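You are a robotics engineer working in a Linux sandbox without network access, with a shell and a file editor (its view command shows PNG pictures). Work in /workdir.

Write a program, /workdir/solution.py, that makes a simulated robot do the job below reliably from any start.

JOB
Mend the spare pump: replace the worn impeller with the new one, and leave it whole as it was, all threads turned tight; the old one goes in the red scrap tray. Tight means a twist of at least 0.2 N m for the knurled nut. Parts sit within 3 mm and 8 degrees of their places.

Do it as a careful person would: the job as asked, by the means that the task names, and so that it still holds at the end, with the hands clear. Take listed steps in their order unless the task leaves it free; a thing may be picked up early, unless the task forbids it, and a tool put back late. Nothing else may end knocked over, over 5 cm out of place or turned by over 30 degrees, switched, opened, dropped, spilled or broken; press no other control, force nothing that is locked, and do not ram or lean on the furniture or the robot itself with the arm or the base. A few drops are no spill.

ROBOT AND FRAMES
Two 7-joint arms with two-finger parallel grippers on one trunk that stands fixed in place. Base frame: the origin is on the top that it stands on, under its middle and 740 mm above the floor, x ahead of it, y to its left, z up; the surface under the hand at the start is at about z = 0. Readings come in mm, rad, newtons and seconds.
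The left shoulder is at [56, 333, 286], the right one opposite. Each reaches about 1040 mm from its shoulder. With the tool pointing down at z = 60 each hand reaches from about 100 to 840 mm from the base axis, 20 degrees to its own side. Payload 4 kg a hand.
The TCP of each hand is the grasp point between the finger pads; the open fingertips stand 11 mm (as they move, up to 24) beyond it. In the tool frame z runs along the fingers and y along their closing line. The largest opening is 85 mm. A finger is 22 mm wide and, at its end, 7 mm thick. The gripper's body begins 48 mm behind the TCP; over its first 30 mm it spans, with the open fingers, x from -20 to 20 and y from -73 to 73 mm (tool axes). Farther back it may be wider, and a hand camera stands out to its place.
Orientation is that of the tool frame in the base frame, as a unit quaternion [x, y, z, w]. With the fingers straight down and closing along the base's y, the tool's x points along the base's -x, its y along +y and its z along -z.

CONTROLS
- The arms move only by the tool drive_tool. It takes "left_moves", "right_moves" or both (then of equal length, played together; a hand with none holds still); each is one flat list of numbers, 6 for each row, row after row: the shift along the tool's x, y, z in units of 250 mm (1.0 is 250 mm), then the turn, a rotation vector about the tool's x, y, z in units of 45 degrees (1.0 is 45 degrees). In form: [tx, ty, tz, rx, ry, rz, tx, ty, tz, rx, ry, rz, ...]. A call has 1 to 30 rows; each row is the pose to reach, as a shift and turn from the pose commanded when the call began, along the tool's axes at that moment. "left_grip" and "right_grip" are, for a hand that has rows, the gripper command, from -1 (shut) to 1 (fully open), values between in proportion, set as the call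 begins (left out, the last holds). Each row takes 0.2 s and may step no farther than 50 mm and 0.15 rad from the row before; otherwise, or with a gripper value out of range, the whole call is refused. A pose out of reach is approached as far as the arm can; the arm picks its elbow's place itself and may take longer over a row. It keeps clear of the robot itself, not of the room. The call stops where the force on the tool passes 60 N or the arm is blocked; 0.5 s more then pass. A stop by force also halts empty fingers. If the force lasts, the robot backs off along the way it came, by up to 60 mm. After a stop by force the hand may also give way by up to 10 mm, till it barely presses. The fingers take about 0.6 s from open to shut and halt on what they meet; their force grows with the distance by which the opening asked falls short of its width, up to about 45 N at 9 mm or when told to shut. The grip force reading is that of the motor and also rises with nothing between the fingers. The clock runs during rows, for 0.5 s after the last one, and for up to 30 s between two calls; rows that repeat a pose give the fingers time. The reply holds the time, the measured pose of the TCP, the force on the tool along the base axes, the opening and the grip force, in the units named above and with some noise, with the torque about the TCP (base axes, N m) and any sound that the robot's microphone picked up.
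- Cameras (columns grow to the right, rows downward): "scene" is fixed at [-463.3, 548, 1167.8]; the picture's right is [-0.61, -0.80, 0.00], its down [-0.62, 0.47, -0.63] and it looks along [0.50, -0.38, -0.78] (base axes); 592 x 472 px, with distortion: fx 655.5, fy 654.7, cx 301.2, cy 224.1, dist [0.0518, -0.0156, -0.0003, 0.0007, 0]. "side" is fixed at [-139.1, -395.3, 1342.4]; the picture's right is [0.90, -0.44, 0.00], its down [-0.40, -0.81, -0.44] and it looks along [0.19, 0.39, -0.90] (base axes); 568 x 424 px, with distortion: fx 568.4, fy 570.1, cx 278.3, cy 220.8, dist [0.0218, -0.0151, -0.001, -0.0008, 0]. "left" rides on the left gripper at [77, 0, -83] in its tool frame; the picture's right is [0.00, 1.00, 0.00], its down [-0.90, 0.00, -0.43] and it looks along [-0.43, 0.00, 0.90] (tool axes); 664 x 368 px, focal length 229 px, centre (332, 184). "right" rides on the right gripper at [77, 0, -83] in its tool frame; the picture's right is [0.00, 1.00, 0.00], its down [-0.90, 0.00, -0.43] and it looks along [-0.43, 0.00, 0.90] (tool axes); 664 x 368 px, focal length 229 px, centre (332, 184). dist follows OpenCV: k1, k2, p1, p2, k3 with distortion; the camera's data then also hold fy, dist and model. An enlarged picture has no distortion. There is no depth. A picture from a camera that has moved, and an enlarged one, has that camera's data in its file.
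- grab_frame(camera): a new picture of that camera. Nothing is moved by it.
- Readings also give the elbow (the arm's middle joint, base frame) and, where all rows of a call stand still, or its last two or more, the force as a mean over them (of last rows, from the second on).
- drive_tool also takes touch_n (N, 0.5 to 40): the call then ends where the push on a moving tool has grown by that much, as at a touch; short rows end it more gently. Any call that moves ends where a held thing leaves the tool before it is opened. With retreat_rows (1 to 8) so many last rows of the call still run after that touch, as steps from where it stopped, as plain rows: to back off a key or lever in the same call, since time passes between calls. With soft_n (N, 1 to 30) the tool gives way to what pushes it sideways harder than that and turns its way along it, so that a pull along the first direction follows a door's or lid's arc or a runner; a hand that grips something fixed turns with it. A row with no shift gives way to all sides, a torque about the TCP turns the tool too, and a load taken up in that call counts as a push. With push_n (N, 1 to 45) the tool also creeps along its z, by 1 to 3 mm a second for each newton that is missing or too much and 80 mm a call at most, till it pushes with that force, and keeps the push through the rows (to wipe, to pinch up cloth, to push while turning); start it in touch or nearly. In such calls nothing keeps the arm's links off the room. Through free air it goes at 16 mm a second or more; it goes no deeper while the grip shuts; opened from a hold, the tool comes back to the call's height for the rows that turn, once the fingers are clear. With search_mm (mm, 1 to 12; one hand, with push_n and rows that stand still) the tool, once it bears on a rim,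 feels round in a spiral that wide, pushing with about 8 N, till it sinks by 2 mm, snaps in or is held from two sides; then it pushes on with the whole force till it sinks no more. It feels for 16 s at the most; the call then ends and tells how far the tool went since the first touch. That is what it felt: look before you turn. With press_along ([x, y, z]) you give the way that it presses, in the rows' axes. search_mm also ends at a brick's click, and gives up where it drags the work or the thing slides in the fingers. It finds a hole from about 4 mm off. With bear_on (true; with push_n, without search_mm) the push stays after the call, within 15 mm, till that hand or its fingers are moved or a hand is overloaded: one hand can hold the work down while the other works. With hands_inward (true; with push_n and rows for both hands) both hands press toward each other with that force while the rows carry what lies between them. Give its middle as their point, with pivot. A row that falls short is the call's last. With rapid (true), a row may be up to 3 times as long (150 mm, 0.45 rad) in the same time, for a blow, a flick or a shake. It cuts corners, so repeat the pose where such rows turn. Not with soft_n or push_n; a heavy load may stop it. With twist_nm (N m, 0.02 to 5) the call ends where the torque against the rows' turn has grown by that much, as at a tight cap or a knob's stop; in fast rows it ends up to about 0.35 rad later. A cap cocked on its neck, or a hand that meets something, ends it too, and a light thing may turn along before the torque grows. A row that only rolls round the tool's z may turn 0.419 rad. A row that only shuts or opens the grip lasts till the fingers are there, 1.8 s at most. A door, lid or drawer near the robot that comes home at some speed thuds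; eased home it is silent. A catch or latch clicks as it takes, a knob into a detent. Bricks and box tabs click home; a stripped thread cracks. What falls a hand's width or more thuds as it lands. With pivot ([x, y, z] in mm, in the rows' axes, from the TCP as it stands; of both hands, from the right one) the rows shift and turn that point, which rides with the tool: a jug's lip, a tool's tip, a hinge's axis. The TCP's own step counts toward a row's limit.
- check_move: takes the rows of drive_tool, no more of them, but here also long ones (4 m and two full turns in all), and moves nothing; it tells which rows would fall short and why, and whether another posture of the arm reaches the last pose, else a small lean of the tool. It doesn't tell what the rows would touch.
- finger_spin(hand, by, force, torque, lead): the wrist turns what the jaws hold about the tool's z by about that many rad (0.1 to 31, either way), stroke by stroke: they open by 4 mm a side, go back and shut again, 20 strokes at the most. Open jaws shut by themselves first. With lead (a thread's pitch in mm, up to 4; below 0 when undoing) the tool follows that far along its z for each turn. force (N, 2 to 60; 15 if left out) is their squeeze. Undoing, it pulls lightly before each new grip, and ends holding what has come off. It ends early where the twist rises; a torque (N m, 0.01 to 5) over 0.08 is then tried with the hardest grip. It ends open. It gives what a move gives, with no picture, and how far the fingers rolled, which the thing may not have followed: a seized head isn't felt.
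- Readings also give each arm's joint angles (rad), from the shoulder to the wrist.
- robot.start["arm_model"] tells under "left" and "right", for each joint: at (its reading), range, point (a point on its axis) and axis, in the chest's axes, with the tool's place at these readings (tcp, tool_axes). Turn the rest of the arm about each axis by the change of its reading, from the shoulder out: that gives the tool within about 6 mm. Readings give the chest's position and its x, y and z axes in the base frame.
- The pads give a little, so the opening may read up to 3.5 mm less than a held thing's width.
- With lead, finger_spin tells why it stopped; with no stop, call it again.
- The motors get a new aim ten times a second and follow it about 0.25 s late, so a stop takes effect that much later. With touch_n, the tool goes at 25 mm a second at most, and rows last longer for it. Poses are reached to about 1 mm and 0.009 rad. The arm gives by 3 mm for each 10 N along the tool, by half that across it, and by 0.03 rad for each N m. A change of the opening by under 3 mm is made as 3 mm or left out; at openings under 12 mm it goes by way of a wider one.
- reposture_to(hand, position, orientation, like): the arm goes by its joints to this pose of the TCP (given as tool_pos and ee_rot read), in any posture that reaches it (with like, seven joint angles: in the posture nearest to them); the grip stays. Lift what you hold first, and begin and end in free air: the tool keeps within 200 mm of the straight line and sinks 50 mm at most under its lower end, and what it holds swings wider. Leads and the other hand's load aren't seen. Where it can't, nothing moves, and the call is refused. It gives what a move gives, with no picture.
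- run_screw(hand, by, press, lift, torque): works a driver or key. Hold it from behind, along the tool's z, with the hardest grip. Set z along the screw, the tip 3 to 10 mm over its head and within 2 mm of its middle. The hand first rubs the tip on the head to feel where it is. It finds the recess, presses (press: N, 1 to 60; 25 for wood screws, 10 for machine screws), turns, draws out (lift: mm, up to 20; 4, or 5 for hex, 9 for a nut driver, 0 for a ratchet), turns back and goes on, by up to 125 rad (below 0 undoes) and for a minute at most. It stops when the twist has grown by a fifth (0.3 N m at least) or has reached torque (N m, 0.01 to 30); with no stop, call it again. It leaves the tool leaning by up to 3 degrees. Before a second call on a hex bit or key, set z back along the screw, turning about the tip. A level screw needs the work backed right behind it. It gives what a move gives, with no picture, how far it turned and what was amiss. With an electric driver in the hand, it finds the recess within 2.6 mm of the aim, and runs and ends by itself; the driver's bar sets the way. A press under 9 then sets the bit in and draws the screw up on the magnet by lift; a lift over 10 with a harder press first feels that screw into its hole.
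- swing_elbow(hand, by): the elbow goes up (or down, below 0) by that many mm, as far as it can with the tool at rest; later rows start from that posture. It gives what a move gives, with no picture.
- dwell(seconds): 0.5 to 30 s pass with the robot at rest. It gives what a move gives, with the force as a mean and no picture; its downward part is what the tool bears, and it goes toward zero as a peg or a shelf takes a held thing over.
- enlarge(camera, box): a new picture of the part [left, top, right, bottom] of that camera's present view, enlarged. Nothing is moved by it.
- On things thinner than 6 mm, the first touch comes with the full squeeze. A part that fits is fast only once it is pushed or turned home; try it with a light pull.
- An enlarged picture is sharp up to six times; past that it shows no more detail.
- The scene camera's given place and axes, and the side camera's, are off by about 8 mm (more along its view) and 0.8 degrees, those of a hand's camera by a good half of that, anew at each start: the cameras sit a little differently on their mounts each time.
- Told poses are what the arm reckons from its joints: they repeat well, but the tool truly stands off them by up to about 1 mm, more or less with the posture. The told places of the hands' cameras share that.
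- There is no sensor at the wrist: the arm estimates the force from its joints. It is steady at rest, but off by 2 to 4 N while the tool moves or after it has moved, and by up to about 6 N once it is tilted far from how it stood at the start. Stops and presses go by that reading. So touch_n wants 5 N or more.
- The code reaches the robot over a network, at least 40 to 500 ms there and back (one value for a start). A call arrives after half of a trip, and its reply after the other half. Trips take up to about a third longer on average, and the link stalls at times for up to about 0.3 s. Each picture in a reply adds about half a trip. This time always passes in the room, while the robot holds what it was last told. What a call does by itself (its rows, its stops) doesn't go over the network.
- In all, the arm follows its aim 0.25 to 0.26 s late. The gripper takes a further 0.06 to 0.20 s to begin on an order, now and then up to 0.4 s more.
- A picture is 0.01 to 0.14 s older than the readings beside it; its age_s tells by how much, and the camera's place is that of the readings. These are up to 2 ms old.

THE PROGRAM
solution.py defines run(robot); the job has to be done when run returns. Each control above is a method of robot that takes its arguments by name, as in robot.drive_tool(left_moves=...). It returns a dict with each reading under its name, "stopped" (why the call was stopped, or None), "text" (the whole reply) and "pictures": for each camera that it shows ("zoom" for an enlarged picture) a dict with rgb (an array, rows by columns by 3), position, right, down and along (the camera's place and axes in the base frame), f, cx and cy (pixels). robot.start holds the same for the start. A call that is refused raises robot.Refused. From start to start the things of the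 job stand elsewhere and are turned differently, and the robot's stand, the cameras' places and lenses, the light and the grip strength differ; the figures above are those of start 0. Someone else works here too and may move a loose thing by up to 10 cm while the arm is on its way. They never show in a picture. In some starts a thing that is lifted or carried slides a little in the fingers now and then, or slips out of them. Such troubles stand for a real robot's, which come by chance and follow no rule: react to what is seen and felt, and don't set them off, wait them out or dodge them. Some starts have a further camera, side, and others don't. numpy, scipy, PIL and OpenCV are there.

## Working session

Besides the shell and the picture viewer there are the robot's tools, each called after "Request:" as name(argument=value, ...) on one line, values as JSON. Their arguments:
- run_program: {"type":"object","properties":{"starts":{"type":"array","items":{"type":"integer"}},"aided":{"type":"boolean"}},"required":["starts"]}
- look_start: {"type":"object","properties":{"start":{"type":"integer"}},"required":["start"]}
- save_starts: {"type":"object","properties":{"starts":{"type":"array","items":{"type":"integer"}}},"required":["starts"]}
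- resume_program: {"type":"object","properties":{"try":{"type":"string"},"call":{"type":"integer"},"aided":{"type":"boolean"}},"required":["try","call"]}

Start 0 reads:
clock: 0.0
left_tool_pos: [435.6, 325.6, 366.2]
left_ee_rot: [0.0, 1.0, -0.003, 0.001]
left_ft_force: [0.0, 0.0, 0.0]
left_wrist_torque: [0.0, 0.0, 0.0]
left_grip_width: 85.1
left_gripper_force: 0.0
left_joint angles: [-0.916, 0.618, -1.662, 1.48, 0.618, 1.691, 2.464]
left_elbow: [196.1, 526.9, 633.0]
right_tool_pos: [455.0, -66.5, 291.1]
right_ee_rot: [-0.001, 1.0, -0.001, 0.001]
right_ft_force: [0.0, 0.0, 0.0]
right_wrist_torque: [0.0, 0.0, 0.0]
right_grip_width: 85.1
right_gripper_force: 0.0
right_joint angles: [0.405, 0.431, -0.286, 1.377, 0.122, 1.351, 2.452]
right_elbow: [222.1, -267.0, 669.0]
chest position: [-0.0, -0.0, 285.5]
chest axes: [[1.0, -0.0004, 0.0], [0.0004, 1.0, 0.0], [0.0, 0.0, 1.0]]
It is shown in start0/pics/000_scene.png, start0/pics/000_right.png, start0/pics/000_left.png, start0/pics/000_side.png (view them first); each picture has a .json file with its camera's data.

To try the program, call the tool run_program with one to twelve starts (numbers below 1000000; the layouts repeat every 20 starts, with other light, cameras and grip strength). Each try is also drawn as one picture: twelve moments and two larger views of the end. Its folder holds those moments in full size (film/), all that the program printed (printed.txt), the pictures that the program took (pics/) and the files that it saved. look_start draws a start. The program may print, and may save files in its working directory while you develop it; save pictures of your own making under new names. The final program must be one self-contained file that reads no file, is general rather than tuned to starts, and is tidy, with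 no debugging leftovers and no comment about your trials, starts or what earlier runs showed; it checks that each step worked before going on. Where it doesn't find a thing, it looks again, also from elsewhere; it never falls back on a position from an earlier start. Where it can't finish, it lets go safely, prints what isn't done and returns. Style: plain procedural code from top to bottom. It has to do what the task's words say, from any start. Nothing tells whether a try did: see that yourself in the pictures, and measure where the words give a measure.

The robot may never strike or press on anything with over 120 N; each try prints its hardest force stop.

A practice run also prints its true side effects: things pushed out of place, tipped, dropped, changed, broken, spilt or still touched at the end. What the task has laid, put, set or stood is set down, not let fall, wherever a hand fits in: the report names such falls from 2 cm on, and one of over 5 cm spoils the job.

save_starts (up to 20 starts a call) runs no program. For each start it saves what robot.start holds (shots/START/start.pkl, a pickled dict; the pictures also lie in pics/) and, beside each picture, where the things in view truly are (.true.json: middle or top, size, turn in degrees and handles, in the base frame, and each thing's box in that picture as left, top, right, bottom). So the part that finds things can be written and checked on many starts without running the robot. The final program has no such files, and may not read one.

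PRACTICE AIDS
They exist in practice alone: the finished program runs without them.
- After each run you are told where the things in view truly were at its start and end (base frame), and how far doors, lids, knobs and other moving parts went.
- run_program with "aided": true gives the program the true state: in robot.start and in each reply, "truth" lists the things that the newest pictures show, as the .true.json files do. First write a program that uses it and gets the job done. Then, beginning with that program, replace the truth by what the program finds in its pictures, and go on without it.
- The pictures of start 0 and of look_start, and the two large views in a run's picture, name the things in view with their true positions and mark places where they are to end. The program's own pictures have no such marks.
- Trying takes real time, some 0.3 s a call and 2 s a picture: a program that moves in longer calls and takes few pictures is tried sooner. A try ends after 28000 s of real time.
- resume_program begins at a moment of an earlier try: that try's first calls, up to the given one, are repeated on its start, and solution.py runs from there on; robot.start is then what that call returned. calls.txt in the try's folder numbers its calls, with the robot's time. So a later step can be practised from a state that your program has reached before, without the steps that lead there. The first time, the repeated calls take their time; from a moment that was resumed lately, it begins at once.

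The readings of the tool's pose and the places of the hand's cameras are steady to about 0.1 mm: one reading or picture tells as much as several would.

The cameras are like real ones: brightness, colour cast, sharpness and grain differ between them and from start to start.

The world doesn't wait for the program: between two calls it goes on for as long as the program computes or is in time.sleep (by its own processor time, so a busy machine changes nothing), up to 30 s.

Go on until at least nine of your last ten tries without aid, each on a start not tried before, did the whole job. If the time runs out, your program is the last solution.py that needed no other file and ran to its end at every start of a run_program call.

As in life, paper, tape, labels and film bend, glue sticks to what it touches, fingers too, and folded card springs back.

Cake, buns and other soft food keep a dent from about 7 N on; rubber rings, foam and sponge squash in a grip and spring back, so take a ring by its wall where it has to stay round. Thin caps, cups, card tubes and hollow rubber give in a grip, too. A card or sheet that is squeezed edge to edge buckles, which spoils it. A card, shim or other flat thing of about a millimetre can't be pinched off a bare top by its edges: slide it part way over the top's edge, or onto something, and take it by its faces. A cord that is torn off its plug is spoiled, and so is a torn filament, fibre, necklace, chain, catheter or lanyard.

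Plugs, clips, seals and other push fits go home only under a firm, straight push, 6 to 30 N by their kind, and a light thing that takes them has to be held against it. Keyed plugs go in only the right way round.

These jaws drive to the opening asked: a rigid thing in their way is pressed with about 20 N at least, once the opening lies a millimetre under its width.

```bash
cd /workdir; ls -laR . | head -50; cat start0/pics/*.json | head -150; nproc; python3 -V; pip list 2>/dev/null
```

```text
.:
total 16
drwxr-xr-x  4 agent agent 4096 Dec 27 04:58 .
drwxr-xr-x 22 root  root  4096 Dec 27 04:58 ..
drwxr-xr-x  2 agent agent 4096 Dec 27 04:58 pics
drwxr-xr-x  3 agent agent 4096 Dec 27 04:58 start0

./pics:
total 8
drwxr-xr-x 2 agent agent 4096 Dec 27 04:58 .
drwxr-xr-x 4 agent agent 4096 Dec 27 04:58 ..

./start0:
total 12
drwxr-xr-x 3 agent agent 4096 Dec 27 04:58 .
drwxr-xr-x 4 agent agent 4096 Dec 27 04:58 ..
drwxr-xr-x 2 agent agent 4096 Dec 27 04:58 pics

./start0/pics:
total 1532
drwxr-xr-x 2 agent agent   4096 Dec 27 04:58 .
drwxr-xr-x 3 agent agent   4096 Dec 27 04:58 ..
-rw-r--r-- 1 agent agent    190 Jan  1  1970 000_left.json
-rw-r--r-- 1 agent agent 386884 Jan  1  1970 000_left.png
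-rw-r--r-- 1 agent agent    192 Jan  1  1970 000_right.json
-rw-r--r-- 1 agent agent 310314 Jan  1  1970 000_right.png
-rw-r--r-- 1 agent agent    277 Jan  1  1970 000_scene.json
-rw-r--r-- 1 agent agent 437103 Jan  1  1970 000_scene.png
-rw-r--r-- 1 agent agent    274 Jan  1  1970 000_side.json
-rw-r--r-- 1 agent agent 404685 Jan  1  1970 000_side.png
{"position": [359.5, 326.1, 449.8], "right": [-0.0, 1.0, -0.0055], "down": [0.9011, 0.0023, 0.4337], "along": [0.4337, -0.0049, -0.9011], "f": 229.1, "cx": 332.0, "cy": 184.0, "age_s": 0.11}{"position": [377.9, -66.6, 372.9], "right": [-0.0013, 1.0, -0.0017], "down": [0.9014, 0.002, 0.4329], "along": [0.4329, -0.001, -0.9014], "f": 229.1, "cx": 332.0, "cy": 184.0, "age_s": 0.088}{"position": [-463.3, 548.0, 1167.8], "right": [-0.6057, -0.7957, 0.0], "down": [-0.6191, 0.4713, -0.6281], "along": [0.4998, -0.3805, -0.7781], "f": 655.5, "cx": 301.2, "cy": 224.1, "fy": 654.7, "dist": [0.0518, -0.0156, -0.0003, 0.0007, 0], "model": "radial", "age_s": 0.092}{"position": [-139.1, -395.3, 1342.4], "right": [0.8971, -0.4418, 0.0], "down": [-0.397, -0.806, -0.4391], "along": [0.194, 0.3939, -0.8984], "f": 568.4, "cx": 278.3, "cy": 220.8, "fy": 570.1, "dist": [0.0218, -0.0151, -0.001, -0.0008, 0], "model": "radial", "age_s": 0.095}2
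Python 3.13.15
```

View /workdir/start0/pics/000_scene.png

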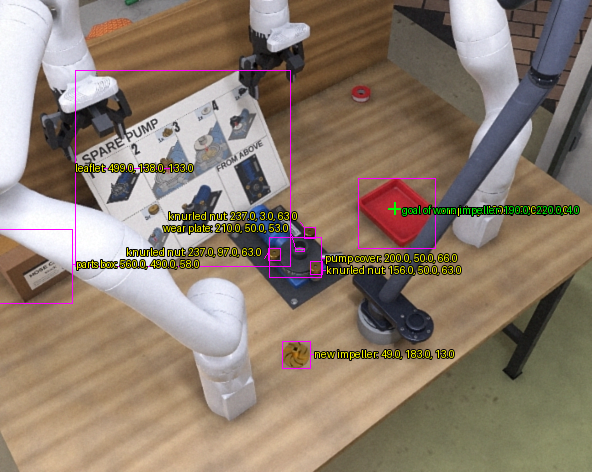

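View /workdir/start0/pics/000_right.png

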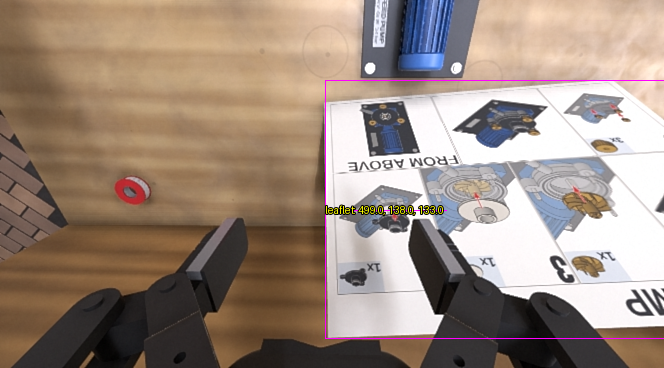

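View /workdir/start0/pics/000_left.png

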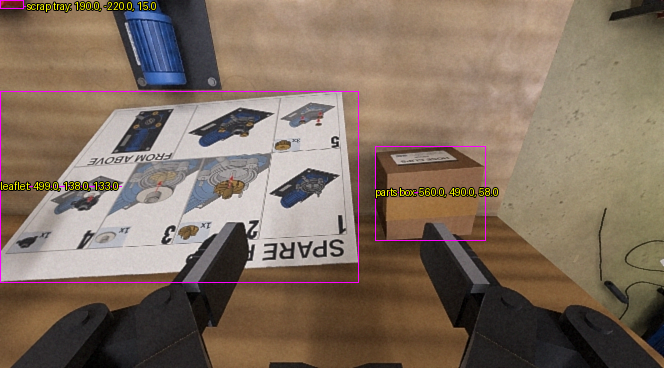

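View /workdir/start0/pics/000_side.png

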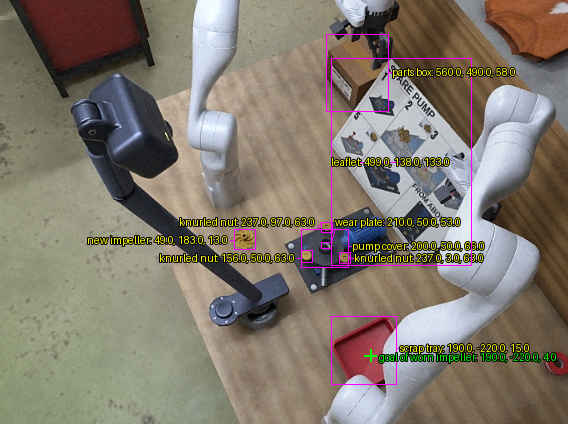

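Request:
save_starts(starts=[0,1,2,3,4,5,6,7,8,9,10,11,12,13,14,15,16,17,18,19])

```text
shots/0: start.pkl, pics/000_scene.true.json, pics/000_right.true.json, pics/000_left.true.json, pics/000_side.true.json
shots/1: start.pkl, pics/000_scene.true.json, pics/000_right.true.json, pics/000_left.true.json, pics/000_side.true.json
shots/2: start.pkl, pics/000_scene.true.json, pics/000_right.true.json, pics/000_left.true.json, pics/000_side.true.json
shots/3: start.pkl, pics/000_scene.true.json, pics/000_right.true.json, pics/000_left.true.json, pics/000_side.true.json
shots/4: start.pkl, pics/000_scene.true.json, pics/000_right.true.json, pics/000_left.true.json, pics/000_side.true.json
shots/5: start.pkl, pics/000_scene.true.json, pics/000_right.true.json, pics/000_left.true.json, pics/000_side.true.json
shots/6: start.pkl, pics/000_scene.true.json, pics/000_right.true.json, pics/000_left.true.json, pics/000_side.true.json
shots/7: start.pkl, pics/000_scene.true.json, pics/000_right.true.json, pics/000_left.true.json, pics/000_side.true.json
shots/8: start.pkl, pics/000_scene.true.json, pics/000_right.true.json, pics/000_left.true.json, pics/000_side.true.json
shots/9: start.pkl, pics/000_scene.true.json, pics/000_right.true.json, pics/000_left.true.json, pics/000_side.true.json
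shots/10: start.pkl, pics/000_scene.true.json, pics/000_right.true.json, pics/000_left.true.json, pics/000_side.true.json
shots/11: start.pkl, pics/000_scene.true.json, pics/000_right.true.json, pics/000_left.true.json, pics/000_side.true.json
shots/12: start.pkl, pics/000_scene.true.json, pics/000_right.true.json, pics/000_left.true.json, pics/000_side.true.json
shots/13: start.pkl, pics/000_scene.true.json, pics/000_right.true.json, pics/000_left.true.json, pics/000_side.true.json
shots/14: start.pkl, pics/000_scene.true.json, pics/000_right.true.json, pics/000_left.true.json, pics/000_side.true.json
shots/15: start.pkl, pics/000_scene.true.json, pics/000_right.true.json, pics/000_left.true.json, pics/000_side.true.json
shots/16: start.pkl, pics/000_scene.true.json, pics/000_right.true.json, pics/000_left.true.json, pics/000_side.true.json
shots/17: start.pkl, pics/000_scene.true.json, pics/000_right.true.json, pics/000_left.true.json, pics/000_side.true.json
shots/18: start.pkl, pics/000_scene.true.json, pics/000_right.true.json, pics/000_left.true.json, pics/000_side.true.json
shots/19: start.pkl, pics/000_scene.true.json, pics/000_right.true.json, pics/000_left.true.json, pics/000_side.true.json
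```

```bash
cd /workdir; ls shots/0 shots/0/pics; cat shots/0/pics/000_scene.true.json; echo; python3 -c "
import pickle
s=pickle.load(open('shots/0/start.pkl','rb'))
for k,v in s.items():
    if k=='pictures':
        for c,p in v.items(): print(c,{a:(b if a!='rgb' else b.shape) for a,b in p.items()})
    else: print(k,':',v)
"
```

```text
shots/0:
pics
start.pkl

shots/0/pics:
000_left.json
000_left.png
000_left.true.json
000_right.json
000_right.png
000_right.true.json
000_scene.json
000_scene.png
000_scene.true.json
000_side.json
000_side.png
000_side.true.json
{"time_s": 0.0, "things": [{"name": "new impeller", "centre": [49.0, 183.0, 13.0], "size": [54.0, 54.0, 26.0], "yaw": 33.0, "tilt": 0, "foot_top_z": [0.0, 26.0], "box": [282, 341, 310, 368]}, {"name": "wear plate", "centre": [210.0, 50.0, 53.0], "size": [68.0, 68.0, 18.0], "yaw": -90.0, "tilt": 0, "foot_top_z": [44.0, 62.0], "box": [295, 248, 304, 251]}, {"name": "pump cover", "centre": [200.0, 50.0, 66.0], "size": [117.0, 112.0, 36.0], "yaw": -90.0, "tilt": 0, "foot_top_z": [48.0, 84.0], "box": [269, 237, 321, 277]}, {"name": "knurled nut", "centre": [237.0, 3.0, 63.0], "size": [26.0, 26.0, 15.0], "yaw": -90.0, "tilt": 0, "foot_top_z": [56.0, 71.0], "box": [304, 227, 315, 238]}, {"name": "knurled nut", "centre": [237.0, 97.0, 63.0], "size": [26.0, 26.0, 15.0], "yaw": -90.0, "tilt": 0, "foot_top_z": [56.0, 71.0], "box": [268, 248, 280, 260]}, {"name": "knurled nut", "centre": [156.0, 50.0, 63.0], "size": [26.0, 26.0, 15.0], "yaw": -90.0, "tilt": 0, "foot_top_z": [56.0, 71.0], "box": [310, 261, 322, 274]}, {"name": "red scrap tray", "top": [190.0, -220.0, 4.0], "size": [104.0, 134.0], "yaw": -90.0}, {"name": "leaflet", "centre": [499.0, 138.0, 133.0], "size": [420.0, 193.0, 265.0], "yaw": -86.0, "tilt": 0, "foot_top_z":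 [0.0, 265.0], "box": [75, 70, 290, 266]}, {"name": "parts box", "centre": [560.0, 490.0, 58.0], "size": [150.0, 130.0, 115.0], "yaw": -85.0, "tilt": 0, "foot_top_z": [0.0, 115.0], "box": [-10, 229, 72, 303]}, {"name": "scrap tray", "centre": [190.0, -220.0, 15.0], "size": [120.0, 150.0, 30.0], "yaw": -90.0, "tilt": 0, "foot_top_z": [0.0, 30.0], "box": [358, 178, 435, 248]}]}
stopped : None
text : clock: 0.0
left_tool_pos: [435.6, 325.6, 366.2]
left_ee_rot: [0.0, 1.0, -0.003, 0.001]
left_ft_force: [0.0, 0.0, 0.0]
left_wrist_torque: [0.0, 0.0, 0.0]
left_grip_width: 85.1
left_gripper_force: 0.0
left_joint angles: [-0.916, 0.618, -1.662, 1.48, 0.618, 1.691, 2.464]
left_elbow: [196.1, 526.9, 633.0]
right_tool_pos: [455.0, -66.5, 291.1]
right_ee_rot: [-0.001, 1.0, -0.001, 0.001]
right_ft_force: [0.0, 0.0, 0.0]
right_wrist_torque: [0.0, 0.0, 0.0]
right_grip_width: 85.1
right_gripper_force: 0.0
right_joint angles: [0.405, 0.431, -0.286, 1.377, 0.122, 1.351, 2.452]
right_elbow: [222.1, -267.0, 669.0]
chest position: [-0.0, -0.0, 285.5]
chest axes: [[1.0, -0.0004, 0.0], [0.0004, 1.0, 0.0], [0.0, 0.0, 1.0]]
clock : 0.0
left_tool_pos : [435.6, 325.6, 366.2]
left_ee_rot : [0.0, 1.0, -0.003, 0.001]
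left_ft_force : [0.0, 0.0, 0.0]
left_wrist_torque : [0.0, 0.0, 0.0]
left_grip_width : 85.1
left_gripper_force : 0.0
left_joint angles : [-0.916, 0.618, -1.662, 1.48, 0.618, 1.691, 2.464]
left_elbow : [196.1, 526.9, 633.0]
right_tool_pos : [455.0, -66.5, 291.1]
right_ee_rot : [-0.001, 1.0, -0.001, 0.001]
right_ft_force : [0.0, 0.0, 0.0]
right_wrist_torque : [0.0, 0.0, 0.0]
right_grip_width : 85.1
right_gripper_force : 0.0
right_joint angles : [0.405, 0.431, -0.286, 1.377, 0.122, 1.351, 2.452]
right_elbow : [222.1, -267.0, 669.0]
chest position : [-0.0, -0.0, 285.5]
chest axes : [[1.0, -0.0004, 0.0], [0.0004, 1.0, 0.0], [0.0, 0.0, 1.0]]
scene {'position': array([-463.3,  548. , 1167.8]), 'right': array([-0.6057, -0.7957,  0.    ]), 'down': array([-0.6191,  0.4713, -0.6281]), 'along': array([ 0.4998, -0.3805, -0.7781]), 'f': 655.5, 'cx': 301.2, 'cy': 224.1, 'fy': 654.7, 'dist': array([ 0.0518, -0.0156, -0.0003,  0.0007,  0.    ]), 'model': 'radial', 'age_s': 0.092, 'rgb': (472, 592, 3)}
right {'position': array([377.9, -66.6, 372.9]), 'right': array([-0.0013,  1.    , -0.0017]), 'down': array([0.9014, 0.002 , 0.4329]), 'along': array([ 0.4329, -0.001 , -0.9014]), 'f': 229.1, 'cx': 332.0, 'cy': 184.0, 'age_s': 0.088, 'rgb': (368, 664, 3)}
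left {'position': array([359.5, 326.1, 449.8]), 'right': array([-0.    ,  1.    , -0.0055]), 'down': array([0.9011, 0.0023, 0.4337]), 'along': array([ 0.4337, -0.0049, -0.9011]), 'f': 229.1, 'cx': 332.0, 'cy': 184.0, 'age_s': 0.11, 'rgb': (368, 664, 3)}
side {'position': array([-139.1, -395.3, 1342.4]), 'right': array([ 0.8971, -0.4418,  0.    ]), 'down': array([-0.397 , -0.806 , -0.4391]), 'along': array([ 0.194 ,  0.3939, -0.8984]), 'f': 568.4, 'cx': 278.3, 'cy': 220.8, 'fy': 570.1, 'dist': array([ 0.0218, -0.0151, -0.001 , -0.0008,  0.    ]), 'model': 'radial', 'age_s': 0.095, 'rgb': (424, 568, 3)}
arm_model : {'left': {'at': [-0.91577, 0.6175, -1.66103, 1.48021, 0.61715, 1.6921, 2.46423], 'range': [[-3.05433, 3.05433], [-2.19911, 2.19911], [-3.05433, 3.05433], [0.03491, 2.53073], [-3.05433, 3.05433], [-2.04204, 2.04204], [-3.05433, 3.05433]], 'point': [[60.0, 330.0, -128.3], [55.7, 333.3, 0.0], [124.9, 433.8, 171.6], [195.5, 526.6, 346.8], [353.2, 393.5, 376.6], [435.0, 327.6, 390.0], [435.2, 326.6, 222.5]], 'axis': [[0.0, 0.0, -1.0], [-0.7931, 0.6091, 0.0], [0.3526, 0.4591, 0.8154], [0.5661, 0.5892, -0.5766], [0.774, -0.6207, 0.1256], [0.6259, 0.7799, -0.0031], [0.0017, -0.0054, -1.0]], 'slides': [False, False, False, False, False, False, False], 'tcp': [435.5, 325.8, 80.5], 'tool_axes': [[-1.0, -0.001, -0.0017], [-0.001, 1.0, -0.0054], [0.0017, -0.0054, -1.0]]}, 'right': {'at': [0.40404, 0.43127, -0.28554, 1.37724, 0.12287, 1.35036, 2.45201], 'range': [[-3.05433, 3.05433], [-2.19911, 2.19911], [-3.05433, 3.05433], [0.03491, 2.53073], [-3.05433, 3.05433], [-2.04204, 2.04204], [-3.05433, 3.05433]], 'point': [[60.0, -330.0, -128.3], [62.1, -334.9, 0.0], [145.5, -306.2, 191.1], [222.5, -266.7, 383.0], [375.2, -132.0, 338.1], [454.8, -66.0, 314.9], [454.8, -66.1, 147.5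]], 'axis': [[0.0, 0.0, 1.0], [-0.3932, 0.9195, 0.0], [-0.3844, -0.1644, -0.9084], [-0.6125, 0.7816, 0.1177], [-0.7517, -0.6221, 0.219], [-0.6378, 0.7702, -0.0018], [-0.0009, 0.0016, 1.0]], 'slides': [False, False, False, False, False, False, False], 'tcp': [454.9, -66.4, 5.4], 'tool_axes': [[-1.0, -0.002, -0.0009], [-0.002, 1.0, -0.0016], [0.0009, -0.0016, -1.0]]}}
```

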